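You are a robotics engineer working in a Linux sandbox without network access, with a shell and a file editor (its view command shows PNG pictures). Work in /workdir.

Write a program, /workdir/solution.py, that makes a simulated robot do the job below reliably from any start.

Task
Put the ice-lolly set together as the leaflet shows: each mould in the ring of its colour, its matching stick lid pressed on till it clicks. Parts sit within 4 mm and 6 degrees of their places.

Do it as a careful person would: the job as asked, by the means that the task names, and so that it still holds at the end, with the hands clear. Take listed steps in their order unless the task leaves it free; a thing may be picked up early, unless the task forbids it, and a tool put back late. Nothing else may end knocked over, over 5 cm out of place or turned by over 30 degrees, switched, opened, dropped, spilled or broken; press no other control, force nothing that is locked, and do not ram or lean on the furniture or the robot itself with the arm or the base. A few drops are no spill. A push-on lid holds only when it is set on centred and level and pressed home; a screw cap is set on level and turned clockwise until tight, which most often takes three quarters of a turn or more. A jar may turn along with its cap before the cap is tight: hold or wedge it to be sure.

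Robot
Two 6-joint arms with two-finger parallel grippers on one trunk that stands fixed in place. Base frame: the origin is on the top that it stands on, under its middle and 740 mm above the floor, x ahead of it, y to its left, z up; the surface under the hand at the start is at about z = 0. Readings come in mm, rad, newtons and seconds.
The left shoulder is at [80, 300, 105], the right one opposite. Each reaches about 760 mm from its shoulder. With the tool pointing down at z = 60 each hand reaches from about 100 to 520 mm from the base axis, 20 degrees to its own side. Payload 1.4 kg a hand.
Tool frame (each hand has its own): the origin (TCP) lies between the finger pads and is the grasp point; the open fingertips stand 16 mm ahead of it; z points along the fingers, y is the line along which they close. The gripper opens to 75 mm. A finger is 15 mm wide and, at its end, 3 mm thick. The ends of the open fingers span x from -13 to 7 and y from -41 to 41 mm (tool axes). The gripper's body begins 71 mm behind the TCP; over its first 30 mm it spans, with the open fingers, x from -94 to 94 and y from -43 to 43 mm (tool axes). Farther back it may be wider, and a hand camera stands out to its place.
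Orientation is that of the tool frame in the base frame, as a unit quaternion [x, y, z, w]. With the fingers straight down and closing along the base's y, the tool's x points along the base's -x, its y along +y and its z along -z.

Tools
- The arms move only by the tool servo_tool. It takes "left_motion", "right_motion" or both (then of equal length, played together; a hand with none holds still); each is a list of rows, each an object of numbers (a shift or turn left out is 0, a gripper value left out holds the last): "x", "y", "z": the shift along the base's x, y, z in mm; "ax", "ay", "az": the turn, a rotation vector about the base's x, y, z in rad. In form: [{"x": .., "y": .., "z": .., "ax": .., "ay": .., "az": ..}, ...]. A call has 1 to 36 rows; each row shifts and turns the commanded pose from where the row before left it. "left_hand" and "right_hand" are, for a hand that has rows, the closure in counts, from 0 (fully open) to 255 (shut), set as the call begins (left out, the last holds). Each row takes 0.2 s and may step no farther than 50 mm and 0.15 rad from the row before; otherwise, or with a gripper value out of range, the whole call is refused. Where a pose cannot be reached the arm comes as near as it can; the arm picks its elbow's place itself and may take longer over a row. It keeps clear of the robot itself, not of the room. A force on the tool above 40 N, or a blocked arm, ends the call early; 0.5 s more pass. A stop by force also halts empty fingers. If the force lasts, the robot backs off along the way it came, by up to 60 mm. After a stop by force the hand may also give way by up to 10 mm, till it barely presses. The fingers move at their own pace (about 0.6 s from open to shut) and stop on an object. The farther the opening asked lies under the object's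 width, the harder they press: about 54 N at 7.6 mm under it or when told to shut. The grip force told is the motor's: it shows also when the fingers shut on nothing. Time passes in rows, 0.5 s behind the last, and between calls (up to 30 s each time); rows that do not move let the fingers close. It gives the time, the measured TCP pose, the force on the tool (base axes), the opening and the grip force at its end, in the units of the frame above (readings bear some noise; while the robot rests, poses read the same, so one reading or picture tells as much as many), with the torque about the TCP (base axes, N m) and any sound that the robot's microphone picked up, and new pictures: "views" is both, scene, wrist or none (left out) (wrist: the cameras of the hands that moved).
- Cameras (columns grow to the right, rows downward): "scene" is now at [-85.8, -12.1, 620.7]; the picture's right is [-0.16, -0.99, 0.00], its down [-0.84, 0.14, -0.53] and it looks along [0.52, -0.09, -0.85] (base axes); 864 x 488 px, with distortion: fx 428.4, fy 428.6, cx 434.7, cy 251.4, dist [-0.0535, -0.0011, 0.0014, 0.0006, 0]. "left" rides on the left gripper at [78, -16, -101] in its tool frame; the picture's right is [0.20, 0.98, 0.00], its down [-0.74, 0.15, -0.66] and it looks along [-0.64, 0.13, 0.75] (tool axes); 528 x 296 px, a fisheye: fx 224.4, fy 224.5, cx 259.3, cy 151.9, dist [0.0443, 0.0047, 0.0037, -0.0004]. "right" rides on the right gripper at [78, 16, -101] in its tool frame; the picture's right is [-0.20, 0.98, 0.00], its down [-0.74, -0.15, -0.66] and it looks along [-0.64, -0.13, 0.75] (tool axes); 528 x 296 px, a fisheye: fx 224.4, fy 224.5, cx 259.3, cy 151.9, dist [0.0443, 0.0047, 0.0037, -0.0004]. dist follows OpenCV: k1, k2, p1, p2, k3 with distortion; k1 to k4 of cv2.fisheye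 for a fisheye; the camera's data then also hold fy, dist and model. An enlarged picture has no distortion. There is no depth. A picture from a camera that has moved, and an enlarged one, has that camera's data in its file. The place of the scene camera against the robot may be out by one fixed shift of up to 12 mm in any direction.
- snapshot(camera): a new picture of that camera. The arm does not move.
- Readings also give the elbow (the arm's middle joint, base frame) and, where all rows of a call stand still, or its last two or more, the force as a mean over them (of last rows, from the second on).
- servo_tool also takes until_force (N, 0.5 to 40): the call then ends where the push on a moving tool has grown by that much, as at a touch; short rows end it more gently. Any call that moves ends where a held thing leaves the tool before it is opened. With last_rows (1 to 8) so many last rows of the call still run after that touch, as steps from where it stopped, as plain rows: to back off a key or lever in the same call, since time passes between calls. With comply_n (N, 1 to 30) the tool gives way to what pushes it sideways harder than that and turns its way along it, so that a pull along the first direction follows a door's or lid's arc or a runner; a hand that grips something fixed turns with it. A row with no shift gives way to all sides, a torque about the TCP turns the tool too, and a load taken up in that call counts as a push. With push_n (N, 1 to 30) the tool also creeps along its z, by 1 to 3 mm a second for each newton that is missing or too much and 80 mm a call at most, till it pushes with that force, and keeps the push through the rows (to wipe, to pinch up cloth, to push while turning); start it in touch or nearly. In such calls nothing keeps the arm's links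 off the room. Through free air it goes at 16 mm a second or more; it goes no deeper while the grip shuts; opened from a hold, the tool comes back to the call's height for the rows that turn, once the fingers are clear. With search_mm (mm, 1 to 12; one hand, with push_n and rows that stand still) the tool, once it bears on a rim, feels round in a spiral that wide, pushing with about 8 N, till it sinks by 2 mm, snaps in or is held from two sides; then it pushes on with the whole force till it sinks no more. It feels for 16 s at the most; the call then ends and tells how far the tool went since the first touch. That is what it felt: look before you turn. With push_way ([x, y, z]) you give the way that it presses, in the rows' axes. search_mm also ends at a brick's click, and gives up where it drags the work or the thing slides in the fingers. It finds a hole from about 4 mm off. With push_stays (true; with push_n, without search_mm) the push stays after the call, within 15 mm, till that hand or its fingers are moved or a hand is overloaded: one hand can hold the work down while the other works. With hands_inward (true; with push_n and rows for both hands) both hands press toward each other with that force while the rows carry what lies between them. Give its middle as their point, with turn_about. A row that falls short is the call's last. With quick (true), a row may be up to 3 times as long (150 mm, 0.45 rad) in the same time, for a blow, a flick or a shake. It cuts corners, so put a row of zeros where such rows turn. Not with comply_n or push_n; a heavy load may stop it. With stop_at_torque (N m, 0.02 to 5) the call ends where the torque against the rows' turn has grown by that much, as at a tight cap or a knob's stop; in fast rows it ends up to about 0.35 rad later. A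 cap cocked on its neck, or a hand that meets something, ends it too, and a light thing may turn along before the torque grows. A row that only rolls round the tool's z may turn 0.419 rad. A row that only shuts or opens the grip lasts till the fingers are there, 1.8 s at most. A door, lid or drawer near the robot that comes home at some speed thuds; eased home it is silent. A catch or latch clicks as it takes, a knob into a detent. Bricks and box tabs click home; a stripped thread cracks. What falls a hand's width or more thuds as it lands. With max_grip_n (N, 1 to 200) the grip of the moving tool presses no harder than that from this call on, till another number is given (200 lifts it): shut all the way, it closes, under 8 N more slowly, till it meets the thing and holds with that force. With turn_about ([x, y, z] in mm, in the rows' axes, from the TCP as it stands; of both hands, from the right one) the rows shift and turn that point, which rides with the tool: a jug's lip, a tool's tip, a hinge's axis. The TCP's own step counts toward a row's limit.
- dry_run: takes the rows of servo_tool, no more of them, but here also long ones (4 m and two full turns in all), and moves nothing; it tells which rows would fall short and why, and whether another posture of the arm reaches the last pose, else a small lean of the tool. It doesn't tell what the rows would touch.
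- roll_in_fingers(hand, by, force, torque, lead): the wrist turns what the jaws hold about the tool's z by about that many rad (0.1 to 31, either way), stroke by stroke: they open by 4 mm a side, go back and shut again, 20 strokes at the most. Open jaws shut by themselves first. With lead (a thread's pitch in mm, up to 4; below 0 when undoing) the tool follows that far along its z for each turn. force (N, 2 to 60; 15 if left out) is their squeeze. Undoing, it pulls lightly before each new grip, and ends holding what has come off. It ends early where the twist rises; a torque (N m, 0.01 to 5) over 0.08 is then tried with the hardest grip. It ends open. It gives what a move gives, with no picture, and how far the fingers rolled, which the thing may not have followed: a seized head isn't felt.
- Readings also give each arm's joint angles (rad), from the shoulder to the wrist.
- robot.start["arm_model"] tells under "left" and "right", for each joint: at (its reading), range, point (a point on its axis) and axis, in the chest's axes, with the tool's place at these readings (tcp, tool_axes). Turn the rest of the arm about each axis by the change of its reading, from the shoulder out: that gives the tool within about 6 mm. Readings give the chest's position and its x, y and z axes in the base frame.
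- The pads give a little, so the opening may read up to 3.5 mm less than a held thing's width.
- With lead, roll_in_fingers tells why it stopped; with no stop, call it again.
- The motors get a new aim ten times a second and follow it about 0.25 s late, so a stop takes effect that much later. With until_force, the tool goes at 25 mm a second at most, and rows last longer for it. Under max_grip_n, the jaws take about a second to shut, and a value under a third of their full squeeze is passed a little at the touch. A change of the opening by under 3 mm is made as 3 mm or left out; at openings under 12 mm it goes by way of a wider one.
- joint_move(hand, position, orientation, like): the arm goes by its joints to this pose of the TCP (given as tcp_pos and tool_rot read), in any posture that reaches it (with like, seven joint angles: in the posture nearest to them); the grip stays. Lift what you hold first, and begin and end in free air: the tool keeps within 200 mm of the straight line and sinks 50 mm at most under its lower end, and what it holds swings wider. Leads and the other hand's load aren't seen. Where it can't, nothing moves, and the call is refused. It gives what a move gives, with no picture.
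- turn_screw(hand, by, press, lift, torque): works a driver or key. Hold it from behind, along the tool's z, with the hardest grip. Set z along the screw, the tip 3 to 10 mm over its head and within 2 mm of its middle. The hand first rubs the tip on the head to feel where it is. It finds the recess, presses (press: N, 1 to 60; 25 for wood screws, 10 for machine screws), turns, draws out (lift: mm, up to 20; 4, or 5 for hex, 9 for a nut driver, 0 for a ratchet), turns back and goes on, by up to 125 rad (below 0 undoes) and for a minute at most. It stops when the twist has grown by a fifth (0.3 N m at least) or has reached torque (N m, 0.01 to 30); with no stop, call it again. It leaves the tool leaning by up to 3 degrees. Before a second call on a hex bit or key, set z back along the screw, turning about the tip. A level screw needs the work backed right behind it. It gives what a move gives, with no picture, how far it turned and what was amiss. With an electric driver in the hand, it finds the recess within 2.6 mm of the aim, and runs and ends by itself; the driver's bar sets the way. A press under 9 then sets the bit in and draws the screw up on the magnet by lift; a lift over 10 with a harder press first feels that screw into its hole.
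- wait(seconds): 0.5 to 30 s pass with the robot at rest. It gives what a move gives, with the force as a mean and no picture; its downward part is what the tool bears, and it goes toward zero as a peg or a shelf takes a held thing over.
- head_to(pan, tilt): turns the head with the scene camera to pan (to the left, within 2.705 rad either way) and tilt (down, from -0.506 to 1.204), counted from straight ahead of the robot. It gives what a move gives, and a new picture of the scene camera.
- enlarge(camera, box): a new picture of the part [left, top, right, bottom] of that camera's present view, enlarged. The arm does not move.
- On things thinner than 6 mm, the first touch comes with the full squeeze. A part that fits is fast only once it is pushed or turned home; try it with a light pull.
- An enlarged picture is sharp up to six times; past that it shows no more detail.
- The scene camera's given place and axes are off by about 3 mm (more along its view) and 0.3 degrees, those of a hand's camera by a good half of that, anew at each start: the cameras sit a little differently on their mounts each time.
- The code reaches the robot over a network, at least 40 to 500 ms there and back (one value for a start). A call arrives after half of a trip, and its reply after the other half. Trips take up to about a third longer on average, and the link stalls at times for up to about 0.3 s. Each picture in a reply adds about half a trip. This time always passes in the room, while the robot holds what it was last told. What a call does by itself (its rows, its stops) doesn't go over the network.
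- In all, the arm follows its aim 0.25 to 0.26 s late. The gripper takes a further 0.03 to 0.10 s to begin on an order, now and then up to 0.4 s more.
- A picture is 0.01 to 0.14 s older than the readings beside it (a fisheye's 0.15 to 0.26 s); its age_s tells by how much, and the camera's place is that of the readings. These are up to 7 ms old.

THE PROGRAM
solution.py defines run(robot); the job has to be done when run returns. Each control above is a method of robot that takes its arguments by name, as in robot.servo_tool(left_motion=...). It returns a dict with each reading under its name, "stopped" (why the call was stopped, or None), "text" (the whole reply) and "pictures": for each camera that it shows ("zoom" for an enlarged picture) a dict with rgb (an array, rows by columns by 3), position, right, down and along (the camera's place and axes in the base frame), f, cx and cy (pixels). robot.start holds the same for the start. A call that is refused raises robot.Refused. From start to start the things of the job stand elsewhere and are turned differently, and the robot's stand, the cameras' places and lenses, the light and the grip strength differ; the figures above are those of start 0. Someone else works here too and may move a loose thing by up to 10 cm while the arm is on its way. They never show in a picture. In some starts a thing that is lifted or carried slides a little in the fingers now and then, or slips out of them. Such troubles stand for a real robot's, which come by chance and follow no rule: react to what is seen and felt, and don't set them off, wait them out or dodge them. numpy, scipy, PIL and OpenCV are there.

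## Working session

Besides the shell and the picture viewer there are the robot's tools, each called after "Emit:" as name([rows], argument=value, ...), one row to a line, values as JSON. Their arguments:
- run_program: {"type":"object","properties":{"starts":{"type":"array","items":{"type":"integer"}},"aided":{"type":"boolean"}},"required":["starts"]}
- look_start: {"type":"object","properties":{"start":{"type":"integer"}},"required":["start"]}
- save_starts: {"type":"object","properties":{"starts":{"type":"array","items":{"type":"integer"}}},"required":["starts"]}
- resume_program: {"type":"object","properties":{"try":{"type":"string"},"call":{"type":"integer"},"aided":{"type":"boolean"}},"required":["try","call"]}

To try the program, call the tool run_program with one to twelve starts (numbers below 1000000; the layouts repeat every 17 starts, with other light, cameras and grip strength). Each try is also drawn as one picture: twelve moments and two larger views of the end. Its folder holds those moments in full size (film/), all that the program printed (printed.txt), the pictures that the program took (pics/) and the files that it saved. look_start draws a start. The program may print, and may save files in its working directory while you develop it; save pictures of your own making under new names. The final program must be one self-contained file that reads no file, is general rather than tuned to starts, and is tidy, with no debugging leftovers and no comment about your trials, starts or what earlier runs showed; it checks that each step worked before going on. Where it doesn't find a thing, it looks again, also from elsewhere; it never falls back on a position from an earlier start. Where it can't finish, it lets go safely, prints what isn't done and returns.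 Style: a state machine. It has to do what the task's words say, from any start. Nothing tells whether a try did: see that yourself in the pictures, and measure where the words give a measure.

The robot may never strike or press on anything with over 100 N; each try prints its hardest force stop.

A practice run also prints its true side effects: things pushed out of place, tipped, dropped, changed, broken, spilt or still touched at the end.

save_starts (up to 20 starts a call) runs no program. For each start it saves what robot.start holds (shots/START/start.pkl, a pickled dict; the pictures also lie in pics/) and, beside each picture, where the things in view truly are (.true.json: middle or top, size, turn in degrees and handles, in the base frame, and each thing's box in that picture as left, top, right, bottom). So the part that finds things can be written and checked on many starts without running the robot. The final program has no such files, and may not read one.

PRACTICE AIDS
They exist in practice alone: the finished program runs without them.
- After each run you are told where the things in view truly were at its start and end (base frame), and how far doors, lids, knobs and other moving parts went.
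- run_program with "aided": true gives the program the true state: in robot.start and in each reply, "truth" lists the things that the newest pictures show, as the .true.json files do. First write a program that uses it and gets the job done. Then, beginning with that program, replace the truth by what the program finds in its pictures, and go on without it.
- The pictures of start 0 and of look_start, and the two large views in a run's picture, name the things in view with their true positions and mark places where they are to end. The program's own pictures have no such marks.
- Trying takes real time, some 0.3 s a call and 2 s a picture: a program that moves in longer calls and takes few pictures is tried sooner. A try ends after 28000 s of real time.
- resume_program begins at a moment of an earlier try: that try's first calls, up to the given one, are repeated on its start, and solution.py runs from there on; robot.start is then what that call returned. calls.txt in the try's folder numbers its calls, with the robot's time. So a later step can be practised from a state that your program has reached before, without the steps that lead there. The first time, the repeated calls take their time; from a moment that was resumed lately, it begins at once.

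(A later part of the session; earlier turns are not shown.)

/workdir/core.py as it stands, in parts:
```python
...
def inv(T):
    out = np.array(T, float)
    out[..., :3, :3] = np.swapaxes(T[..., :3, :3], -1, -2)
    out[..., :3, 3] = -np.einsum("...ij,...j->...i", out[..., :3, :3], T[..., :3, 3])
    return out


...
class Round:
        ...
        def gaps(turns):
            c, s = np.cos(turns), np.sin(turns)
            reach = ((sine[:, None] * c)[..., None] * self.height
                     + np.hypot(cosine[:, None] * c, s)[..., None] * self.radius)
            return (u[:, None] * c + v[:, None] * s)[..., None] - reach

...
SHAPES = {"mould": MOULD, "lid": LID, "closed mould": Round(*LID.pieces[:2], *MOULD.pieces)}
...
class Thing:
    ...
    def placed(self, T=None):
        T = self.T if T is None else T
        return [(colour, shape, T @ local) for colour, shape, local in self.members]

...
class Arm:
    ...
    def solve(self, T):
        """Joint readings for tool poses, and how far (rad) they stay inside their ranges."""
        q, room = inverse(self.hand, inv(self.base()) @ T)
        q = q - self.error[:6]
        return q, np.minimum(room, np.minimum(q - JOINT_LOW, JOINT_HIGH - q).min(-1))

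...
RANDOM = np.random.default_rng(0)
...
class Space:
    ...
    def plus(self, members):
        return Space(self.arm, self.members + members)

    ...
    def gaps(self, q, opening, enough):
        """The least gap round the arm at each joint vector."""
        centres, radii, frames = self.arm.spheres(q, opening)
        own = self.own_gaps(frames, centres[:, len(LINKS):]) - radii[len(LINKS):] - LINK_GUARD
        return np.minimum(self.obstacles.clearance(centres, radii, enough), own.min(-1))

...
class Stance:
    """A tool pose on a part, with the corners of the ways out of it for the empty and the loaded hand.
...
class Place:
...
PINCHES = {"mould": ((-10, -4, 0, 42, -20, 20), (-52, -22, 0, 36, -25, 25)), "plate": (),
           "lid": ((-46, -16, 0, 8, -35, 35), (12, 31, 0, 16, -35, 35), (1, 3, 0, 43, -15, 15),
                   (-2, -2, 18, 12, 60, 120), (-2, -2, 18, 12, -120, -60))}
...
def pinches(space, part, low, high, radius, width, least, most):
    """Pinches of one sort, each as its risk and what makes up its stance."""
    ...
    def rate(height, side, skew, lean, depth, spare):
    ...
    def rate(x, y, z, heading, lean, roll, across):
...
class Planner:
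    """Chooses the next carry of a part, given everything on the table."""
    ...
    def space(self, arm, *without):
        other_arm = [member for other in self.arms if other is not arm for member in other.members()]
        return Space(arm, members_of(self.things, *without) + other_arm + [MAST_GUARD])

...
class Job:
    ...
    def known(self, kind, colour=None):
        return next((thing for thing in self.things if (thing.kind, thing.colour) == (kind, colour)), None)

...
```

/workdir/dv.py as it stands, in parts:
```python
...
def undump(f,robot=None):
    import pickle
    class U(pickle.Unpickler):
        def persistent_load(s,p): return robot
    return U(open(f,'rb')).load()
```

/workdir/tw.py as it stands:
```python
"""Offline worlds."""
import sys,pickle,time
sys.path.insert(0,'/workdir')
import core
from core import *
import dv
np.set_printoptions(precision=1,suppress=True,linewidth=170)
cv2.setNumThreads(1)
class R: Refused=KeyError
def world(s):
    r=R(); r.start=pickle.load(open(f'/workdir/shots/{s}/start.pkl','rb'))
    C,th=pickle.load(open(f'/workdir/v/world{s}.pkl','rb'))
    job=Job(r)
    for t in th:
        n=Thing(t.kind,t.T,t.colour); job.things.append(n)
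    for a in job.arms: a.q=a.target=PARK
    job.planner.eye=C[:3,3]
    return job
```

View /workdir/v/m.png

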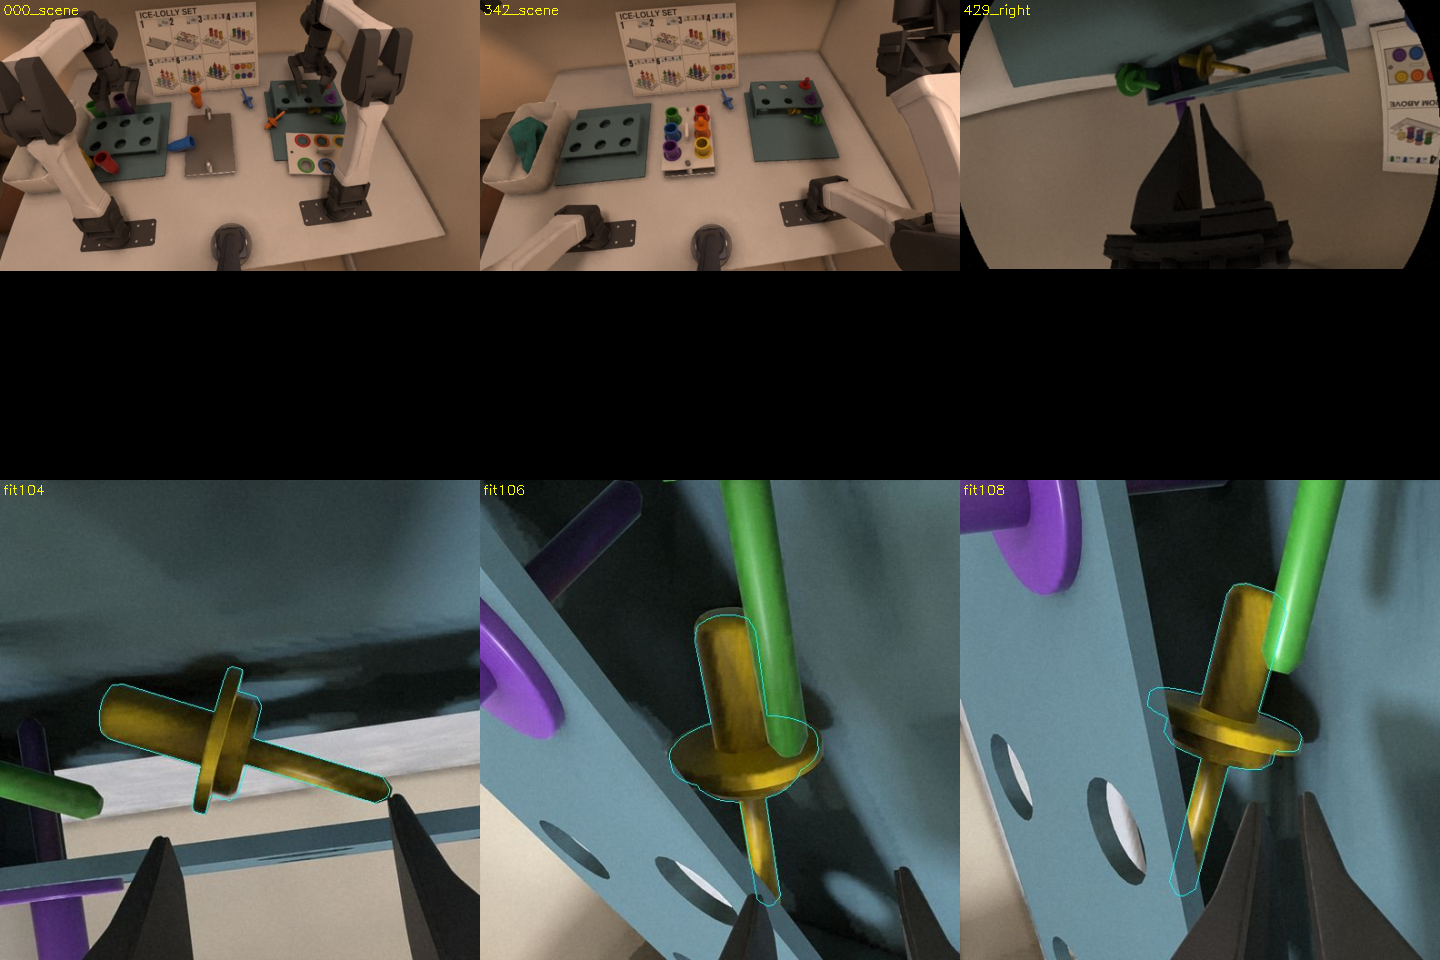

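```bash
cd /workdir && cat t_pinch.py; cat dv.py | head -60; cat > t13.py <<'E'
import sys,time; sys.path.insert(0,'/workdir')
from core import *; import core
from dv import undump
np.set_printoptions(precision=2,suppress=True,linewidth=200)
J=undump('runs/030_start13/'+sys.argv[1],None); J.planner.grips=Planner(J.arms,J.things).grips
for t in J.things: t.shape=SHAPES.get(t.kind); t.members=Thing(t.kind,t.T,t.colour).members
p=J.known('lid','yellow'); rack=J.known('lid rack'); print('in rack frame',(inv(rack.T)@p.T)[:3,3],(inv(rack.T)@p.T)[:3,2])
for arm in J.arms:
  for sort in PINCHES['lid']:
    t=time.time(); tr=sorted(pinches(J.planner.space(arm,p),p,*sort),key=lambda t:t[0])
    print(arm.hand,sort,np.array([t[0] for t in tr[:6]]),[bool(Stance(t[1],p,p.T,*t[2:])) for t in tr[:3]],tr[0][2][:3,2],tr[0][2][:3,0],tr[0][4],f'{time.time()-t:.1f}')
E
python3 t13.py state_641_choose.pkl; python3 t13.py state_334_choose.pkl
```

```text
from tw import *
for s,c in ((0,'yellow'),(13,'yellow')):
    job=world(s); p=job.known('lid',c); P=job.planner; t=time.time(); rack=job.known('lid rack')
    print(s,c,'regular',P.pick_risk(p))
    for sort in PINCHES['lid']:
        r=sorted(pinches(P.space(job.arms[1],p),p,*sort),key=lambda x:x[0])
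        ok=next((x for x in r if x[0]<16 and Stance(x[1],p,p.T,*x[2:])),None)
        x=ok or r[0]; arm=job.arms[1]; q,room=arm.solve(x[2]); G=inv(p.T)@x[2]
        print('  ',sort[3],'best %.1f'%r[0][0],'ok' if ok else 'NO','%.1f'%x[0],'z',x[2][:3,2].round(2).tolist(),'x',x[2][:3,0].round(2).tolist(),'tip',apply(inv(rack.T)@x[2],16*EZ),'slant %.0f'%np.degrees(np.arcsin(G[2,1])),'open %.0f'%x[4],'gap %.1f room %.2f'%(x[1].plus(p.placed()).gaps(q[None],x[4],15.)[0],room))
    print('  %.1fs'%(time.time()-t))
import json, cv2, numpy as np
def load(path):
    path=path[:-4] if path.endswith('.png') else path
    c=json.load(open(path+'.json'))
    for k in ('position','right','down','along'): c[k]=np.array(c[k],float)
    c['rgb']=cv2.imread(path+'.png')[:,:,::-1].copy()
    return c
def proj(c,P):
    d=np.asarray(P,float)-c['position']
    x,y,z=d@c['right'],d@c['down'],d@c['along']
    m=c.get('model')
    if m=='fisheye':
        r=np.hypot(x,y)+1e-9; t=np.arctan2(r,z); k=c['dist']
        s=t*(1+k[0]*t**2+k[1]*t**4+k[2]*t**6+k[3]*t**8)/r; x,y=x*s,y*s
    else:
        x,y=x/z,y/z
        if m:
            k=c['dist']; r=x*x+y*y; s=1+k[0]*r+k[1]*r*r+k[4]*r**3
            x,y=x*s+2*k[2]*x*y+k[3]*(r+2*x*x),y*s+k[2]*(r+2*y*y)+2*k[3]*x*y
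    return np.stack([c['cx']+c['f']*x,c['cy']+c.get('fy',c['f'])*y],-1)
def rect(c,o,ex,ey,w,h,s):
    X,Y=np.meshgrid((np.arange(int(w*s))+.5)/s-w/2,(np.arange(int(h*s))+.5)/s-h/2)
    uv=proj(c,np.array(o)+X[...,None]*np.array(ex)-Y[...,None]*np.array(ey)).astype(np.float32)
    return cv2.remap(c['rgb'],uv[...,0],uv[...,1],cv2.INTER_CUBIC)
def grid(im,w,h,s,step=10):
    im=im.copy()
    for x in range(-(int(w/2)//step)*step,int(w/2)+1,step):
        u=int((x+w/2)*s); cv2.line(im,(u,0),(u,8),(255,255,0),1); cv2.putText(im,str(x),(u-10,20),0,0.35,(255,255,0),1)
        for y in range(-(int(h/2)//step)*step,int(h/2)+1,step):
            v=int((h/2-y)*s); cv2.circle(im,(u,v),1,(0,255,255),-1)
    for y in range(-(int(h/2)//step)*step,int(h/2)+1,step):
        v=int((h/2-y)*s); cv2.putText(im,str(y),(2,v+4),0,0.35,(255,255,0),1)
    return im
def save(f,rgb): cv2.imwrite(f,np.ascontiguousarray(rgb[:,:,::-1]))
def overlay(view, items, scale=1, pts=None):
    im=np.clip(view.image*200,0,255).astype(np.uint8)
    im=cv2.resize(im,None,fx=scale,fy=scale,interpolation=cv2.INTER_CUBIC)
    for shape,T in items:
        m=np.zeros(im.shape[:2],np.uint8)
        for rim in shape.corners(T,64):
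            uv=(np.clip(view.project(rim),-3e3,3e3)+.5)*scale-.5
            cv2.fillConvexPoly(m,cv2.convexHull(np.round(uv*8).astype(np.int32)),1,shift=3)
        cv2.drawContours(im,cv2.findContours(m,cv2.RETR_EXTERNAL,cv2.CHAIN_APPROX_NONE)[0],-1,(0,255,255),1)
    return np.ascontiguousarray(im[:,:,::-1])
def truth(s):
    T={}
    for cam in ('left','right','scene'):
        for o in json.load(open(f'/workdir/shots/{s}/pics/000_{cam}.true.json'))['things']: T[o['name']]=o
    return T
def undump(f,robot=None):
    import pickle
    class U(pickle.Unpickler):
        def persistent_load(s,p): return robot
    return U(open(f,'rb')).load()
in rack frame [ 41.9  -21.46  28.94] [-0.28 -0.88 -0.38]
left (-46, -16, 0, 8, -35, 35) [160.08 164.8  166.95 172.26 175.87 177.79] [False, False, False] [ 0.64 -0.58 -0.51] [ 0.66  0.75 -0.03] 31.028830502428473 0.6
left (12, 31, 0, 16, -35, 35) [203.42 216.12 218.89 229.33 284.7  309.28] [False, False, False] [ 0.44 -0.82 -0.36] [ 0.87  0.49 -0.06] 22.0 0.6
left (1, 3, 0, 43, -15, 15) [180.1  182.15 182.87 184.34 184.72 195.12] [False, False, False] [ 0.22 -0.78 -0.58] [ 0.96  0.28 -0.  ] 60.58415115478191 0.6
left (-2, -2, 18, 12, 60, 120) [inf inf inf inf inf inf] [False, False, False] [-0.03  0.57 -0.82] [ 0.89 -0.37 -0.28] 42.76064616939049 0.1
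left (-2, -2, 18, 12, -120, -60) [655.66 745.17 746.79 774.2  840.68 854.83] [False, False, False] [ 0.65 -0.66 -0.36] [ 0.05  0.51 -0.86] 35.72925298351151 0.5
right (-46, -16, 0, 8, -35, 35) [65.09 66.26 67.64 67.87 68.57 83.65] [False, False, False] [-0.  0. -1.] [-0.83 -0.56 -0.  ] 16.478702734526834 0.7
right (12, 31, 0, 16, -35, 35) [18.69 20.5  22.14 24.54 32.78 37.62] [False, False, False] [ 0.87 -0.14 -0.47] [0.24 0.96 0.15] 22.0 0.7
right (1, 3, 0, 43, -15, 15) [120.34 121.4  125.87 147.7  154.96 155.2 ] [False, False, False] [ 0.3  -0.13 -0.95] [0.4  0.92 0.  ] 49.0 0.7
right (-2, -2, 18, 12, 60, 120) [153.85 154.83 178.44 180.35 180.41 180.71] [False, False, False] [ 0.83 -0.12 -0.54] [ 0.18 -0.86  0.47] 36.44734769192958 0.4
right (-2, -2, 18, 12, -120, -60) [11.18 11.81 16.04 19.21 20.68 29.64] [False, False, False] [ 0.96  0.01 -0.29] [-0.17  0.83 -0.54] 22.815286740181417 0.8
in rack frame [ 39.38 -20.32  28.99] [-0.15 -0.91 -0.38]
left (-46, -16, 0, 8, -35, 35) [124.14 137.15 160.3  162.89 169.09 169.86] [False, False, False] [ 0.66 -0.52 -0.54] [0.63 0.78 0.01] 32.70098257256905 0.6
left (12, 31, 0, 16, -35, 35) [221.86 244.11 244.52 246.85 250.97 280.15] [False, False, False] [ 0.9  -0.32 -0.29] [-0.41 -0.83 -0.39] 22.846159550701035 0.6
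left (1, 3, 0, 43, -15, 15) [180.11 182.29 182.47 182.56 184.   186.85] [False, False, False] [ 0.2  -0.77 -0.6 ] [ 0.97  0.25 -0.  ] 62.58093990880558 0.6
left (-2, -2, 18, 12, 60, 120) [inf inf inf inf inf inf] [False, False, False] [-0.11  0.55 -0.82] [ 0.93 -0.23 -0.28] 42.76064616939049 0.1
left (-2, -2, 18, 12, -120, -60) [846.6  854.14 854.81 855.24 858.35 870.15] [False, False, False] [ 0.87 -0.5   0.01] [ 0.02  0.01 -1.  ] 44.098734237270655 0.6
right (-46, -16, 0, 8, -35, 35) [ 64.48  65.04  65.64  66.34  90.96 106.16] [False, False, False] [-0.  0. -1.] [-0.73 -0.68 -0.  ] 16.478702734526834 0.7
right (12, 31, 0, 16, -35, 35) [23.89 30.56 42.35 54.73 59.52 81.27] [False, False, False] [ 0.85 -0.21 -0.48] [0.28 0.95 0.1 ] 22.0 0.9
right (1, 3, 0, 43, -15, 15) [119.92 120.98 127.61 134.18 147.83 151.67] [False, False, False] [ 0.3  -0.07 -0.95] [-0.22 -0.98 -0.  ] 49.0 0.8
right (-2, -2, 18, 12, 60, 120) [inf inf inf inf inf inf] [False, False, False] [ 0.89 -0.16 -0.43] [ 0.3  -0.5   0.81] 23.220837098732254 0.0
right (-2, -2, 18, 12, -120, -60) [47.9  48.1  50.14 51.86 58.81 71.63] [False, False, False] [ 0.83 -0.01 -0.56] [-0.56  0.   -0.83] 20.691483701924554 0.9
```

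```bash
cd /workdir && cat > t13b.py <<'E'
import sys,time; sys.path.insert(0,'/workdir')
from core import *; import core
from dv import undump
from scipy.optimize import differential_evolution
np.set_printoptions(precision=2,suppress=True,linewidth=200)
J=undump('runs/030_start13/'+sys.argv[1],None); J.planner.grips=Planner(J.arms,J.things).grips
for t in J.things: t.shape=SHAPES.get(t.kind); t.members=Thing(t.kind,t.T,t.colour).members
p=J.known('lid','yellow'); rack=J.known('lid rack')
if len(sys.argv)>2: J.things.remove(J.known('lid','green'))
def heavy(rate, limits, strides):
    low, high = np.array(limits, float).T; high[4]=13
    best = RANDOM.uniform(low, high, (100000, len(low)))
    best = best[np.argsort(rate(*best.T)[0])[:30]]
    for scale in np.geomspace(1.5, 0.05, 50):
        changes = RANDOM.normal(0, scale, (40,) + best.shape) * strides * (np.arange(40) > 0)[:, None, None]
        trials = np.clip(best + changes, low, high)
        best = trials[rate(*trials.reshape(-1, len(low)).T)[0].reshape(40, -1).argmin(0), np.arange(len(best))]
    r=rate(*best.T); k=np.argsort(r[0])[:3]; print(best[k])
    return zip(*r)
core.improved=heavy
arm=J.arms[1]
for sort in PINCHES['lid'][1:2]+PINCHES['lid'][3:]:
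    t=time.time(); tr=sorted(pinches(J.planner.space(arm,p),p,*sort),key=lambda t:t[0]); x=tr[0]; q,room=arm.solve(x[2])
    print(arm.hand,sort,np.array([t[0] for t in tr[:6]]),[bool(Stance(t[1],p,p.T,*t[2:])) for t in tr[:3]],tr[0][2][:3,2],tr[0][2][:3,0],tr[0][4],'room %.2f'%room,'gap',x[1].gaps(q[None],x[4],15.),x[1].plus(p.placed()).gaps(q[None],x[4],15.),f'{time.time()-t:.1f}')
E
python3 t13b.py state_641_choose.pkl; python3 t13b.py state_334_choose.pkl; python3 t13b.py state_334_choose.pkl nogreen
```

```text
[[15.55  1.07 -0.46  1.55 12.64  6.  ]
 [15.85  1.07 -0.45  1.55 12.94  6.  ]
 [15.85  1.07 -0.45  1.55 12.95  6.  ]]
right (12, 31, 0, 16, -35, 35) [7.56 7.57 7.59 7.6  7.6  7.62] [False, False, False] [ 0.88 -0.17 -0.44] [0.26 0.96 0.14] 22.0 room 0.06 gap [0.55] [0.55] 7.5
[[-2.   -2.11 -1.   -1.64 13.    8.04]
 [-2.   -2.11 -1.   -1.64 13.    8.05]
 [-2.   -2.11 -1.   -1.65 13.    7.96]]
right (-2, -2, 18, 12, 60, 120) [55.29 55.45 55.46 55.64 55.77 55.88] [False, False, False] [ 0.86 -0.07 -0.51] [ 0.2  -0.87  0.46] 20.04474579725096 room 0.03 gap [-0.93] [-0.93] 3.6
[[-2.   -1.66 -0.74 -1.19 13.    8.58]
 [-2.   -1.64 -0.75 -1.16 13.    8.68]
 [-2.   -1.65 -0.75 -1.17 13.    8.75]]
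right (-2, -2, 18, 12, -120, -60) [5.16 5.19 5.19 5.2  5.2  5.23] [False, False, False] [ 0.94 -0.06 -0.34] [-0.18  0.76 -0.62] 20.57810468338611 room 0.06 gap [1.36] [1.35] 7.5
[[17.44  1.07 -0.43  1.37 13.    6.  ]
 [17.32  1.08 -0.43  1.38 13.    6.  ]
 [17.44  1.07 -0.43  1.37 13.    6.  ]]
right (12, 31, 0, 16, -35, 35) [7.42 7.44 7.45 7.5  7.52 7.58] [False, False, False] [ 0.86 -0.21 -0.46] [0.28 0.96 0.07] 22.0 room 0.07 gap [0.55] [0.55] 8.4
[[-2.   -2.47 -0.81 -2.08  3.56 27.32]
 [-2.   -2.98  0.7   2.89  7.88 26.95]
 [-2.    2.22 -0.35  0.74  0.46 16.92]]
right (-2, -2, 18, 12, 60, 120) [inf inf inf inf inf inf] [False, False, False] [ 0.32  0.49 -0.81] [ 0.81 -0.58 -0.03] 39.317925286328325 room -0.78 gap [-3.98] [-3.98] 0.3
[[-2.   -1.77  0.02 -1.22 13.    6.05]
 [-2.   -1.77  0.02 -1.22 12.97  6.  ]
 [-2.   -1.76  0.02 -1.22 13.    6.05]]
right (-2, -2, 18, 12, -120, -60) [13.89 14.48 14.68 19.86 20.82 28.89] [False, False, False] [ 0.88 -0.   -0.48] [-0.43  0.43 -0.79] 18.046999506448337 room 0.23 gap [0.25] [0.25] 8.4
[[15.83  1.08 -0.43  1.52 13.    6.  ]
 [15.76  1.08 -0.43  1.52 13.    6.  ]
 [15.73  1.08 -0.42  1.52 13.    6.  ]]
right (12, 31, 0, 16, -35, 35) [6.18 6.19 6.21 6.24 6.24 6.25] [False, False, False] [ 0.89 -0.08 -0.45] [0.15 0.98 0.14] 22.0 room 0.09 gap [0.67] [0.67] 7.8
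[[-2.   -2.47 -0.81 -2.08  3.56 27.32]
 [-2.   -2.98  0.7   2.89  7.88 26.95]
 [-2.    2.22 -0.35  0.74  0.46 16.92]]
right (-2, -2, 18, 12, 60, 120) [inf inf inf inf inf inf] [False, False, False] [ 0.32  0.49 -0.81] [ 0.81 -0.58 -0.03] 39.317925286328325 room -0.78 gap [-3.98] [-3.98] 0.3
[[-2.   -1.59 -0.64 -1.06 13.    9.13]
 [-2.   -1.61 -0.58 -1.08 13.    8.47]
 [-2.   -1.59 -0.66 -1.06 13.    9.48]]
right (-2, -2, 18, 12, -120, -60) [2.85 2.85 2.86 2.86 2.86 2.86] [True, True, True] [ 0.92  0.12 -0.38] [-0.36  0.68 -0.64] 21.125893278038447 room 0.15 gap [2.18] [2.18] 8.3
```

```bash
cd /workdir && grep -n -B12 -A6 "MOVED leaflet" runs/030_start2/log.txt | cut -c1-210; grep -n -B8 -A6 "MOVED leaflet" runs/030_start9/log.txt | cut -c1-210; grep -B14 -A3 "MOVED right mould board" runs/030_start2/log.txt | cut -c1-230
```

```text
731-  VERIFIED purple lid [358.4 -27.4  89. ] t0
732-> check  call 480
733-> choose  call 481
734-  PLAN blue lid [ 554.4 -152.2   17.7] t71 right w16 lean 68 r1.7 to SEAT ways at [-7.2 -4.2 19.4] z [0.3, 0.37, -0.88] [[-16, -20, 48]] [[0, 0, 30]] [[0, 0, 66]] [[-12, -49, 21]] cpu 0.2
735-> reach blue lid call 481
736-   #482 t1013.3 r set_fingers 4 {'right_hand': 153} off [ 1.4 -3.3 -0.7] 1.5d F [-0.3, -0.1, -0.2] gap 29.7
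737-   #483 t1020.3 r sweep 32  off [ 1.8 -4.5  2.4] 1.6d F [-0.4, -0.4, 0.4] gap 29.7
738-   #484 t1021.4 r settle 2  off [-2.  -0.8 -1.9] 0.9d F [0.9, -0.2, 0.8] gap 29.7
739-  fit146 learn right doubt 7 miss inf marks +1 q [ 0.   0.8  0.9  1.1 -0.4  0.8] err [ 0.2 -0.1  0.2 -4.   0.8 -2.4] [-14.4   3.    0.9]
740-   #drift [ 0.6 -0.4 -0.4]
741-  fit147 reach[0] blue lid at [ 560.2 -155.5   20.8] t70.9 moved [1.1 2.5 0.5] 0.2d n=126 share=0.73 | vs truth [1.5 2.4 1.2] t71
742-> approach blue lid call 486
743:  MOVED leaflet [679.0, -128.0, 133.0] -> [686.0, -127.0, 133.0] t 0 call 487
744-   #487 t1025.7 r approach 15 {'until_force': 12} off [-2.   1.7 -2.4] 1.0d F [2.8, -0.8, 0.0] gap 29.7
745-   #488 t1026.7 r settle 2  off [-1.2  1.  -1.8] 0.6d F [0.0, 0.5, -0.4] gap 29.7
746-   #489 t1027.7 r settle 2  off [ 0.  -1.  -0.5] 0.3d F [3.0, 0.0, -0.5] gap 29.7
747-> grasp blue lid call 489
748-   #490 t1029.4 r set_fingers 4 {'right_hand': 255} off [ 1.9 -0.1  0.7] 0.2d F [-1.2, -0.3, 0.5] gap 14.5
749-   #491 t1031.6 r grasp 8  off [ 2.1 -1.2 -0.9] 0.3d F [1.6, 0.6, 0.1] gap 14.5
811-  PLAN purple lid [ 506.9 -143.    19.2] t71 left w16 lean 68 r1.0 to SEAT ways at [-2.3  4.  23.9] z [0.31, -0.77, -0.56] [[-17, 42, 31]] [[0, 0, 30]] [[0, 0, 66]] [[-13, 49, 21]] cpu 0.2
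812-> reach purple lid call 562
813-   #563 t1140.9 l set_fingers 4 {'left_hand': 153} off [-0.   0.5 -1.1] 1.3d F [-0.7, -0.1, -1.0] gap 29.6
814-   #564 t1147.7 l sweep 31  off [3.1 0.7 1.4] 1.6d F [-2.7, 0.9, -0.6] gap 29.6
815-  fit168 learn left doubt 7 miss inf marks +1 q [-0.5  0.8  1.3  0.2  0.5 -1. ] err [ 0.5  0.3 -0.3 -0.3  1.4  3.1] [-2.6  0.5 -0.7]
816-   #drift [ 0.   0.5 -0.5]
817-  fit169 reach[0] purple lid at [ 512.7 -139.5   21.5] t70.9 moved [-0.3 -1.  -0.3] 0.2d n=117 share=0.66 | vs truth [-1.4  0.   1.9] t71
818-> approach purple lid call 566
819:  MOVED leaflet [671.0, -137.0, 133.0] -> [677.0, -141.0, 133.0] t 0 call 567
820-   #567 t1151.8 l approach 14 {'until_force': 12} off [0.7 0.6 0.4] 0.7d F [0.3, 0.1, 0.8] gap 29.6
821-   #568 t1152.9 l settle 2  off [ 0.1 -0.6  0.2] 0.5d F [-2.3, 0.2, -0.1] gap 29.6
822-> grasp purple lid call 568
823-   #569 t1154.5 l set_fingers 4 {'left_hand': 255} off [-0.3 -0.7 -0.4] 0.3d F [1.7, -1.4, 1.6] gap 14.8
824-   #570 t1156.8 l grasp 8  off [-0.6 -0.6 -2.7] 0.3d F [0.1, 0.2, -0.1] gap 14.8
825-   #drift [ 0.2  0.5 -0.5]
  VERIFIED orange lid [254.4 -67.9  89. ] t0
> check  call 337
> choose  call 338
  PLAN red lid [ 552.9 -439.5   25.3] t113 right w43 lean 135 r4.4 to [ 314.3 -411.3   29. ] t112 ways at [-3.4  0.9 -2.5] z [0.39, -0.16, -0.91] [[0, 0, 55]] [[0, 0, 3], [23, 10, 3], [23, 10, 18]] [[0, 0, 30]] [[7, 20, 51]] cpu 9
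> reach red lid call 338
   #339 t727.6 r set_fingers 4 {'right_hand': 61} off [ 1.8 -1.6 -1. ] 1.2d F [0.8, 0.5, -0.6] gap 56.6
   #340 t734.0 r sweep 29  off [ 1.6 -0.1  3.3] 0.7d F [-2.3, 0.4, -1.0] gap 56.6
  fit106 learn right doubt 7 miss inf marks +1 q [-0.2  0.8  0.8  1.1  0.1 -0.4] err [ 0.1 -0.2  0.2 -3.9  0.8 -2.4] [-14.    3.6   0.5]
  fit107 reach[0] red lid at [ 558.2 -440.5   24.1] t113.1 moved [-2.  -1.4  1.9] 1.1d n=105 share=0.50 | vs truth [-1.1 -3.1  3.3] t112
> approach red lid call 342
   #343 t738.3 r approach 15 {'until_force': 12} off [ 6.  -3.1  3.3] 2.0d F [3.1, -0.2, 3.4] gap 56.6
   #344 t739.3 r settle 2  off [ 5.5 -1.6  2.9] 1.3d F [0.4, -0.6, 2.3] gap 56.6
   #345 t740.3 r settle 2  off [ 5.8 -1.   2.3] 1.6d F [5.3, -1.8, 5.6] gap 56.4
  MOVED green stick lid [418.0, -378.0, 56.0] -> [410.0, -377.0, 56.0] t 0 call 346
  MOVED right mould board [371.0, -378.0, 32.0] -> [363.0, -377.0, 32.0] t 0 call 346
   #346 t741.4 r settle 2  off [-3.3  0.3 -1.5] 0.8d F [2.9, 0.4, 1.6] gap 56.6
> grasp red lid call 346
   #347 t743.0 r set_fingers 4 {'right_hand': 255} off [-7.5  0.8 -3.3] 2.1d F [-0.9, 0.2, 0.5] gap 37.3
```

```bash
cd /workdir && cat src/p4_finding.py
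```

```text
# ---------------------------------------------------------------------------
# Finding the furniture, the stand and the plate in a picture of the whole table
# ---------------------------------------------------------------------------

ON_TABLE = (8, 8, 0.01, 1e-5, 1e-5, 0.1)


def dots(start, end, spacing=12.0):
    return np.linspace(start, end, 2 + int(norm(np.subtract(end, start)) / spacing))


def border(box, grow, spacing=20.0):
    """Points round the upper face of a box, that far outside its edge."""
    (a, b, _), (c, d, z) = box.low - grow, box.high + (grow, grow, 0)
    corners = [(a, b, z), (c, b, z), (c, d, z), (a, d, z)]
    return np.vstack([dots(corners[k - 1], corners[k], spacing) for k in range(4)])


def search_level(view, feature, wanted, unwanted, centre, spans, steps):
    """The level pose at which a feature image is highest on some points and lowest on others."""
    probes = np.vstack([wanted, unwanted])
    weights = np.r_[np.full(len(wanted), 1 / len(wanted)), np.full(len(unwanted), -1 / len(unwanted))]
    feature = cv2.GaussianBlur(feature.astype(np.float32), (0, 0), 1.5)
    steps = np.array(steps, float)
    for _ in range(4):
        xs, ys, yaws = (c + np.arange(-s, s + 1e-6, d) for c, s, d in zip(centre, spans, steps))
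        grid = np.array(list(product(xs, ys, [0.0])))
        scores = np.array([view.sample(feature, view.project(grid[:, None] + apply(spin(2, yaw), probes))) @ weights
                           for yaw in yaws])
        k, n = np.unravel_index(scores.argmax(), scores.shape)
        centre, spans, steps = (grid[n, 0], grid[n, 1], yaws[k]), 1.5 * steps * (np.array(spans) > 0), steps / 2
    return flat_pose(centre[0], centre[1], 0, centre[2]), float(scores.max())


def find_table(view):
    """The table's corner between the two walls."""
    bare = (view.hsv[..., 1] < 0.08) & (view.hsv[..., 2] > 0.3)
    inside, outside = ([*dots((-g, g, 0), (-g, 1100, 0), 40), *dots((-g, g, 0), (-500, g, 0), 25)] for g in (9, -9))
    return Thing("table", search_level(view, bare, inside, outside, (780, -700, 0), (160, 260, 0), (10, 10, 1))[0])


def find_leaflet(view):
    """The leaflet, by the lines between its panels."""
    grey = view.image.mean(-1)
    lines = cv2.morphologyEx(cv2.GaussianBlur(grey, (0, 0), 1), cv2.MORPH_BLACKHAT, np.ones((9, 9)))
    lines = cv2.dilate(np.clip(lines / (grey + 0.1), 0, 0.1) * 10, np.ones((3, 3)))
    tilt = MODELS["leaflet"][0][2]

    def grid(shift):
        upright = [dots((0, y + shift, 10), (0, y + shift, 200), 24) for y in np.linspace(-203, 203, 5)]
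        level = [dots((0, -200, z + shift), (0, 200, z + shift), 24) for z in (8, 136)]
        return apply(tilt, np.vstack(upright + level))

    T, _ = search_level(view, lines, grid(0), grid(9), (590, -30, 0), (110, 260, rad(12)), (5, 5, rad(2)))
    panels_off = [(*apply(T, y * EY)[:2], yaw_of(T)) for y in np.linspace(-203, 203, 5)]
    T, score = max((search_level(view, lines, grid(0), grid(9), centre, (24, 12, rad(6)), (2, 2, rad(0.75)))
                    for centre in panels_off), key=lambda result: result[1])
    return Thing("leaflet", T) if score > 0.15 else None


def find_basket(view):
    """The washing basket, roughly by the cloth in it and then by its bright rim."""
    cloth = blobs(view.mask("teal") * (view.hsv[..., 1] > 0.5), (view.focal[0] / 25) ** 2)
    if not cloth:
        return None
    points = view.on_level(cloth[0][::20], 90)
    centre = (np.median(points[:, 0]) + 20, np.percentile(points[:, 1], 1) + 70, 0)
    grey = np.minimum(view.image.min(-1), 1.2)
    ridges = np.minimum(cv2.morphologyEx(cv2.GaussianBlur(grey, (0, 0), 1), cv2.MORPH_TOPHAT, np.ones((15, 15))), 0.12)

    def rim(grow):
        points = border(MODELS["basket"][0][1], grow, 10.0) - 2 * EZ
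        return points[np.any(np.abs(points[:, :2]) < (125, 45), axis=1)]

    return Thing("basket", search_level(view, ridges, rim(-4), rim(3), centre, (90, 30, rad(15)), (3, 3, rad(1.5)))[0])


def find_rack(view, kind, side):
    thing = Thing(kind, HERE)
    board, roof = thing.members[0][1], thing.members[1][1]
    centre = (360, side * 290, 0)
    eye = view.T[:3, 3] - centre
    inside = np.vstack([border(board, -8), border(roof, -8)])
    outside = np.vstack([border(board, 14) - (0, 0, 8), border(roof, 14)])
    beside = np.all([np.isinf(box.ray_hit(HERE, eye, unit(outside - eye))) for _, box, _ in thing.members], 0)
    thing.T, score = search_level(view, view.mask("teal") * (view.hsv[..., 1] < 0.5), inside, outside[beside],
                                  centre, (140, 260, rad(36)), (14, 14, rad(6)))
    thing.T = fit_thing(thing, view, ON_TABLE, 10).T
    return thing if score > 0.3 else None


def levelling(view, racks):
    """The small move of the camera that puts the racks on the table top; rounded edges make them look 1 mm lower."""
    if not racks:
        return HERE
    feet = np.array([fit_thing(rack, view, (10, 10, 15, 0.003, 0.003, 0.05), 10).T[:3, 3] for rack in racks])
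    middle = feet.mean(0)
    across = feet[:, 1] - middle[1]
    slope = across @ feet[:, 2] / (across @ across + 200.0 ** 2)
    return shifted(turned(HERE, -slope * EX, middle), -(middle[2] + 1) * EZ)


def centring(view):
    """The small move of the camera that puts the arms' dark foot plates where they stand."""
    def rim(grow):
        points = np.vstack([apply(T, border(foot, grow, 8.0)) for _, foot, T in MODELS["robot"][1:]])
        return points[np.abs(points[:, 1]) < 255]

    dark = np.clip(0.8 - view.hsv[..., 2], 0, 0.4)
    return inv(search_level(view, dark, rim(-1.5), rim(1.5), (0, 0, 0), (22, 22, rad(0.8)), (2, 2, rad(0.4)))[0])


def steel_outline(view, T):
    """The stand's edge against the table, looked for near where the pose puts it."""
    hull = cv2.convexHull(np.float32(view.project(MODELS["stand"][0][1].corners(T)[0])))[:, 0].astype(float)
    sides = [(dots(a, b, 6)[2:-2], unit(b - a)) for a, b in zip(hull, np.roll(hull, -1, 0))]
    points = np.vstack([p for p, _ in sides])
    normals = np.vstack([np.tile((d[1], -d[0]), (len(p), 1)) for p, d in sides])
    steps = np.arange(-12, 16, 0.5)
    pixels = points[:, None] + steps[:, None] * normals[:, None]
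    grey, saturation = view.sample(view.image, pixels).mean(-1), view.sample(view.hsv, pixels)[..., 1]
    beyond = np.min([np.roll(grey, -k, 1) for k in range(3, 13)], 0)
    rise = (beyond - np.roll(grey, 3, 1))[:, 3:-13]
    rows, at = np.arange(len(points)), rise.argmax(1) + 3
    window = at[:, None] + np.arange(-3, 6)
    near = grey[rows[:, None], window]
    share = np.clip((near - near[:, :1]) / (near[:, -1:] - near[:, :1] + 1e-6), 0, 1)
    points = points + (steps[window[:, -1]] - 0.5 * (share.sum(1) - 0.5))[:, None] * normals
    good = (rise.max(1) > 0.1) & (saturation[rows, at + 8] < 0.1) & (saturation[rows, at - 3] < 0.3) & view.shows(points)
    return view.grazing(points[good], normals[good])


def pin_contrast(view, T, x, radius):
    """How sharply the sides and the top of a pin of that radius show at that end of the stand."""
    top = apply(T, (x, 0, PIN_TOP))
    toward = unit((top - view.T[:3, 3]) * (1, 1, 0))
    turns = np.r_[np.full(6, -np.pi / 2), np.linspace(-1.2, 1.2, 6), np.full(6, np.pi / 2)]
    outward = np.cos(turns)[:, None] * toward + np.sin(turns)[:, None] * np.cross(EZ, toward)
    drop = np.r_[np.linspace(13, 3, 6), np.full(6, 2.0), np.linspace(3, 13, 6)]
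    best = 0.0
    for shift in product(np.arange(-1.5, 1.6, 0.5), repeat=2):
        rims = top + (*shift, 0) - drop[:, None] * EZ + np.multiply.outer((radius - 0.8, radius + 0.8), outward)
        inner, outer = view.sample(view.image, view.project(rims)).mean(-1)
        best = max(best, float(np.mean(np.sqrt(np.abs(np.log((inner + 0.02) / (outer + 0.02)))))))
    return best


def fit_stand(view, T):
    for scales in ((6, 4, 2, 1), (1, 0.7, 0.5)):
        fit = fit_body(MODELS["stand"][:1], T, {"steel": steel_outline(view, T)}, ON_TABLE, scales)
        T = fit.T
    return fit


def thick_pin_lead(view, T):
    """Positive if the thick pin is at the +x end of the pose."""
    return sum(np.sign(x) * (pin_contrast(view, T, x, PIN_RADII[1]) - pin_contrast(view, T, x, PIN_RADII[0]))
               for x in (-PIN_X, PIN_X))


def find_stand(view):
    _, saturation, value = np.moveaxis(view.hsv, -1, 0)
    dark = np.clip(0.95 - value, 0, 0.45) * (saturation < 0.25) * (1 - view.mask("teal")) * (value > 0.15)
    base = MODELS["stand"][0][1]
    T, _ = search_level(view, dark, np.vstack([border(base, -9), border(base, -40)]), border(base, 12),
                        (330, -50, 0), (150, 280, rad(90)), (14, 14, rad(7.5)))
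    fit = fit_stand(view, T)
    if fit.count < 50:
        return None
    return Thing("stand", fit.T if thick_pin_lead(view, fit.T) > 0 else fit.T @ spin(2, np.pi))


def blobs(mask, least):
    """The pixels (column, row) of each connected patch of a mask, the largest first."""
    _, labels, stats, _ = cv2.connectedComponentsWithStats(mask)
    return [np.argwhere(labels[top:top + height, left:left + width] == k)[:, ::-1] + (left, top)
            for k, (left, top, width, height, area) in sorted(enumerate(stats), key=lambda item: -item[1][4])
            if k and area >= least]


def find_plate(view):
    """The plate, by the pair of coloured patches that best explains its other rings."""
    turns = np.linspace(0, 2 * np.pi, 12, endpoint=False)
    band = 23 * np.c_[np.cos(turns), np.sin(turns), 0 * turns]
    middles = {colour: [(p.min(0) + p.max(0)) / 2 for p in blobs(view.mask(colour), (view.focal[0] / 70) ** 2)[:4]]
               for colour in COLOURS}
    best, most = None, 0.0
    for (first, second), z in product(combinations(COLOURS, 2), (12, PLATE_TOP)):
        step = np.subtract(RINGS[second], RINGS[first])
        for pixels in product(middles[first], middles[second]):
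            a, b = view.on_level(pixels, z)
            if abs(norm(b - a) / norm(step) - 1) < 0.12:
                T = pose((a + b) / 2, EZ * (np.arctan2(*(b - a)[1::-1]) - np.arctan2(*step[::-1])))
                T = T @ pose((*-np.add(RINGS[first], RINGS[second]) / 2, 0))
                seen = sum(view.sample(view.mask(colour), view.project(apply(T, band + (*xy, 0)))[None]).mean()
                           for colour, xy in RINGS.items())
                if seen > most:
                    best, most = T, seen
    if most < 2.0:
        return None
    plate = Thing("plate", best)
    plate.T = fit_thing(plate, view, (15, 15, 25, 0.15, 0.15, 0.15)).T
    return plate


# ---------------------------------------------------------------------------
# Finding moulds and lids
# ---------------------------------------------------------------------------

AT_REST = (12, 12, 0.7, 0.012, 0.012, 0.3)
LEANING = (8, 8, 3, 0.25, 0.25, 0.25)
NEARBY = (4, 4, 3, 0.04, 0.04, 0.12)


def surfaces(things):
    """The level faces that something can lie on."""
    return [(shape, T) for thing in things if thing.kind in ("table", "mould rack", "lid rack", "stand", "plate")
            for _, shape, T in thing.placed() if isinstance(shape, Box) and min(shape.half[:2]) > 50]


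def resting_pose(kind, tilt, yaw):
    """A part's pose on a level face at z = 0, with its middle over the origin."""
    part = Thing(kind, spin(2, yaw) @ spin(1, rad(tilt)))
    return shifted(part.T, -np.r_[part.middle()[:2], part.shape.lowest(part.T)[2]])


RESTING = {kind: [resting_pose(kind, tilt, yaw) for tilt in tilts
                  for yaw in (np.arange(20) * np.pi / 10 if tilt % 180 else [0.0])]
           for kind, tilts in (("mould", (0, 73, 86.3, 180)), ("lid", (71, 112.4, 127)))}
SKINS = {kind: shape.skin(4.0) for kind, shape in SHAPES.items() if kind in KINDS}


def alike(A, B, distance, angle):
    """Whether two poses of a round part are nearly the same."""
    return norm(A[:3, 3] - B[:3, 3]) < distance and angle_between(A[:3, 2], B[:3, 2]) < angle


class Sight:
    """A view with what is known to stand in it, to tell where a part should show and does not."""

    STRIDE = 4

    def __init__(self, view, things, halo=2):
        self.view, self.things = view, things
        grid = np.stack(np.meshgrid(*(np.arange(0, n, self.STRIDE) for n in view.size)), -1)
        rays = view.rays(grid)
        boxes = [(shape, T) for thing in things if thing.kind not in ("table", "robot")
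                 for _, shape, T in thing.placed() if isinstance(shape, Box) and apply(T, shape.high)[2] > 20]
        depth = np.min([np.full(len(rays), 1e4)] + [box.ray_hit(T, view.T[:3, 3], rays) for box, T in boxes], 0)
        self.depth = cv2.erode(np.float32(depth.reshape(grid.shape[:2])), np.ones((2, 2)))
        self.furniture = Obstacles([member for thing in things if not thing.shape for member in thing.placed()])
        coloured = np.any([view.mask(colour) for colour in COLOURS], 0)
        hiding = coloured | (view.hsv[..., 2] < 0.3) & (view.mask("teal") == 0)
        self.bare = 1 - cv2.dilate(hiding.astype(np.uint8), np.ones((2 * halo + 1,) * 2))

    def missing(self, points, pixels):
        """Which points ought to be in plain sight where there is only background."""
        view = self.view
        free = view.sample(self.depth, pixels / self.STRIDE) + 3 > norm(points - view.T[:3, 3])
        return free & view.shows(pixels) & (view.sample(self.bare, pixels) > 0)

    def unexplained(self, colour, slack=3.0):
        """The patches of a colour over the table that lie farther than slack (mm) from all known things."""
        view = self.view
        known = [member for thing in self.things for member in thing.placed() if member[0] == colour]
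        mask = view.mask(colour) * (1 - view.covered(known, 1 + int(slack * view.focal[0] / view.T[2, 3] / 1.4)))
        paper = view.covered([member for thing in self.things if thing.kind == "leaflet" for member in thing.placed()])
        _, labels = cv2.connectedComponents(mask)
        rows, columns = np.nonzero(mask * (1 - paper))
        wanted = np.zeros(labels.max() + 1, np.uint8)
        if len(rows):
            top, T = surfaces(thing for thing in self.things if thing.kind == "table")[0]
            over_table = top.distance(apply(inv(T), view.on_level(np.c_[columns, rows], -15))) < -12
            wanted[labels[rows[over_table], columns[over_table]]] = 1
        return cv2.morphologyEx(wanted[labels], cv2.MORPH_OPEN, np.ones((2, 2)))

    def agreement(self, part, mask):
        """How many pixels of the part show in the mask, and how many should but do not."""
        view = self.view
        patch, low = view.silhouette(part.placed())
        pixels = np.argwhere(patch)[::3, ::-1] + low
        if len(pixels) == 0:
            return 0.0, 0.0
        points = view.T[:3, 3] + (norm(part.middle() - view.T[:3, 3]) + 5) * view.rays(pixels)
        return 3.0 * mask[pixels[:, 1], pixels[:, 0]].sum(), 3.0 * self.missing(points[None], pixels[None]).sum()

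    def confirms(self, thing):
        """Whether nothing in the view speaks against a thing being where it is believed to be."""
        if thing.shape:
            shown, missing = self.agreement(thing, self.view.mask(thing.colour))
            return missing <= 0.2 * shown + 0.1 * self.view.silhouette(thing.placed())[0].sum()
        if thing.kind == "plate":
            fit = fit_thing(thing, self.view, NEARBY, 8, self.things)
        elif thing.kind == "stand" and not any(other.seated for other in self.things):
            fit = fit_stand(self.view, thing.T)
        else:
            return True
        distance, angle = apart(fit.T, thing.T)
        return fit.count > 20 and fit.share > 0.35 and distance < 4 and angle < 0.04

    def unrest(self, part):
        """How far a part is sunk into the furniture or, if it lies on its side, how far its rim floats."""
        skin = SKINS[part.kind]
        gaps = self.furniture.clearance(apply(part.T, skin)[:, None], 0.0, 10.0)
        floating = gaps[np.hypot(skin[:, 0], skin[:, 1]) > 20].min() if abs(part.T[2, 2]) < 0.9 else 0.0
        return max(-gaps.min(), 0.6 * floating)

    def guesses(self, kind, patch, mask, count):
        """Distinct resting poses that put the most of a part on a patch and the least on background."""
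        view, shape = self.view, SHAPES[kind]
        eye, ray = view.T[:3, 3], view.rays(patch.mean(0))[0]
        across = axial_pose(eye, ray)[:3, :2]
        cells = np.stack(np.meshgrid(*[np.arange(-52, 53) * 2.0] * 2), -1) @ across.T
        ranked = []
        for face, T in surfaces(self.things):
            level = apply(T, face.high * EZ)[2] + 22
            centre = view.on_level(patch.mean(0), level)[0]
            if level > eye[2] - 20 or face.distance(apply(inv(T), centre - 22 * EZ)) > 50:
                continue
            pixels = view.project(centre + cells)
            feature = np.float32(view.sample(mask, pixels) - 0.8 * self.missing(centre + cells, pixels))
            for rest in RESTING[kind]:
                rest = shifted(rest, centre - 22 * EZ)
                stamp = np.zeros((61, 61), np.float32)
                for corners in shape.corners(rest, 12):
                    flat = (corners - eye) @ across / ((corners - eye) @ ray)[:, None] * norm(centre - eye)
                    cv2.fillConvexPoly(stamp, cv2.convexHull(np.int32(flat * 4 + 240)), 1.0, shift=3)
                _, score, _, (column, row) = cv2.minMaxLoc(cv2.matchTemplate(feature, stamp, cv2.TM_CCORR))
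                place = view.on_level(pixels[row + 30, column + 30], level)[0]
                if np.all(np.abs(apply(inv(T), place) - face.middle)[:2] < face.half[:2] + 10):
                    ranked.append((score / norm(centre - eye) ** 2 * (1 if rest[2, 2] < 0.99 else 1.1), shifted(rest, place - centre)))
        chosen = []
        for _, T in sorted(ranked, key=lambda item: -item[0]):
            if len(chosen) < count and not any(alike(T, C, 9, 0.6) for C in chosen) and self.unrest(Thing(kind, T)) < 3.2:
                chosen.append(T)
        if kind == "lid":
            seats = [t.T @ pose((x, y, LID_RACK_TOP)) for t in self.things if t.kind == "lid rack" for x, y, _ in LID_HOLES]
            seats += [t.T for t in self.things if t.kind == "mould"]
            chosen += [T for T in seats if norm(np.cross(T[:3, 3] - eye, ray)) < 30]
        return chosen

    def locate(self, kind, colour, mask):
        """The best explanation of some of the mask by a part, at rest or leaning on something, and its merit (mm2)."""
        results = [(0.0, None, 0.0)]
        for patch in blobs(mask, 30)[:4]:
            for T in self.guesses(kind, patch, mask, 6):
                for slack, weight in ((AT_REST, 1.0), (LEANING, 0.85)):
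                    part = Thing(kind, T, colour)
                    fit = fit_thing(part, self.view, slack, 12, self.things)
                    T = part.T = fit.T
                    shown, missing = self.agreement(part, mask)
                    merit = weight * (shown - 2 * missing) * (0.3 + 0.7 * fit.share) / max(1, self.unrest(part) - 1.5)
                    results.append((merit, part, shown))
                    if fit.share > 0.85 or merit < 0.2 * max(result[0] for result in results):
                        break
        merit, part, shown = max(results, key=lambda result: result[0])
        if part:
            rival = max(m for m, other, _ in results if other is None or not alike(other.T, part.T, 14, 0.35))
            pixel = (norm(part.middle() - self.view.T[:3, 3]) / self.view.focal[0]) ** 2
            part.sure = shown * pixel > 700 and merit > max(1.1 * rival, 0.55 * shown)
            merit *= pixel
        return part, merit

    def find_parts(self, colour, kinds):
        """Those of a colour's missing parts that the view shows."""
        mask, found, kinds = self.unexplained(colour), [], list(kinds)
        while kinds:
            part, merit = max((self.locate(kind, colour, mask) for kind in kinds), key=lambda result: result[1])
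            if merit < 25:
                break
            found.append(part)
            kinds.remove(part.kind)
            mask = mask * (1 - self.view.covered(part.placed(), 3))
        return found
```

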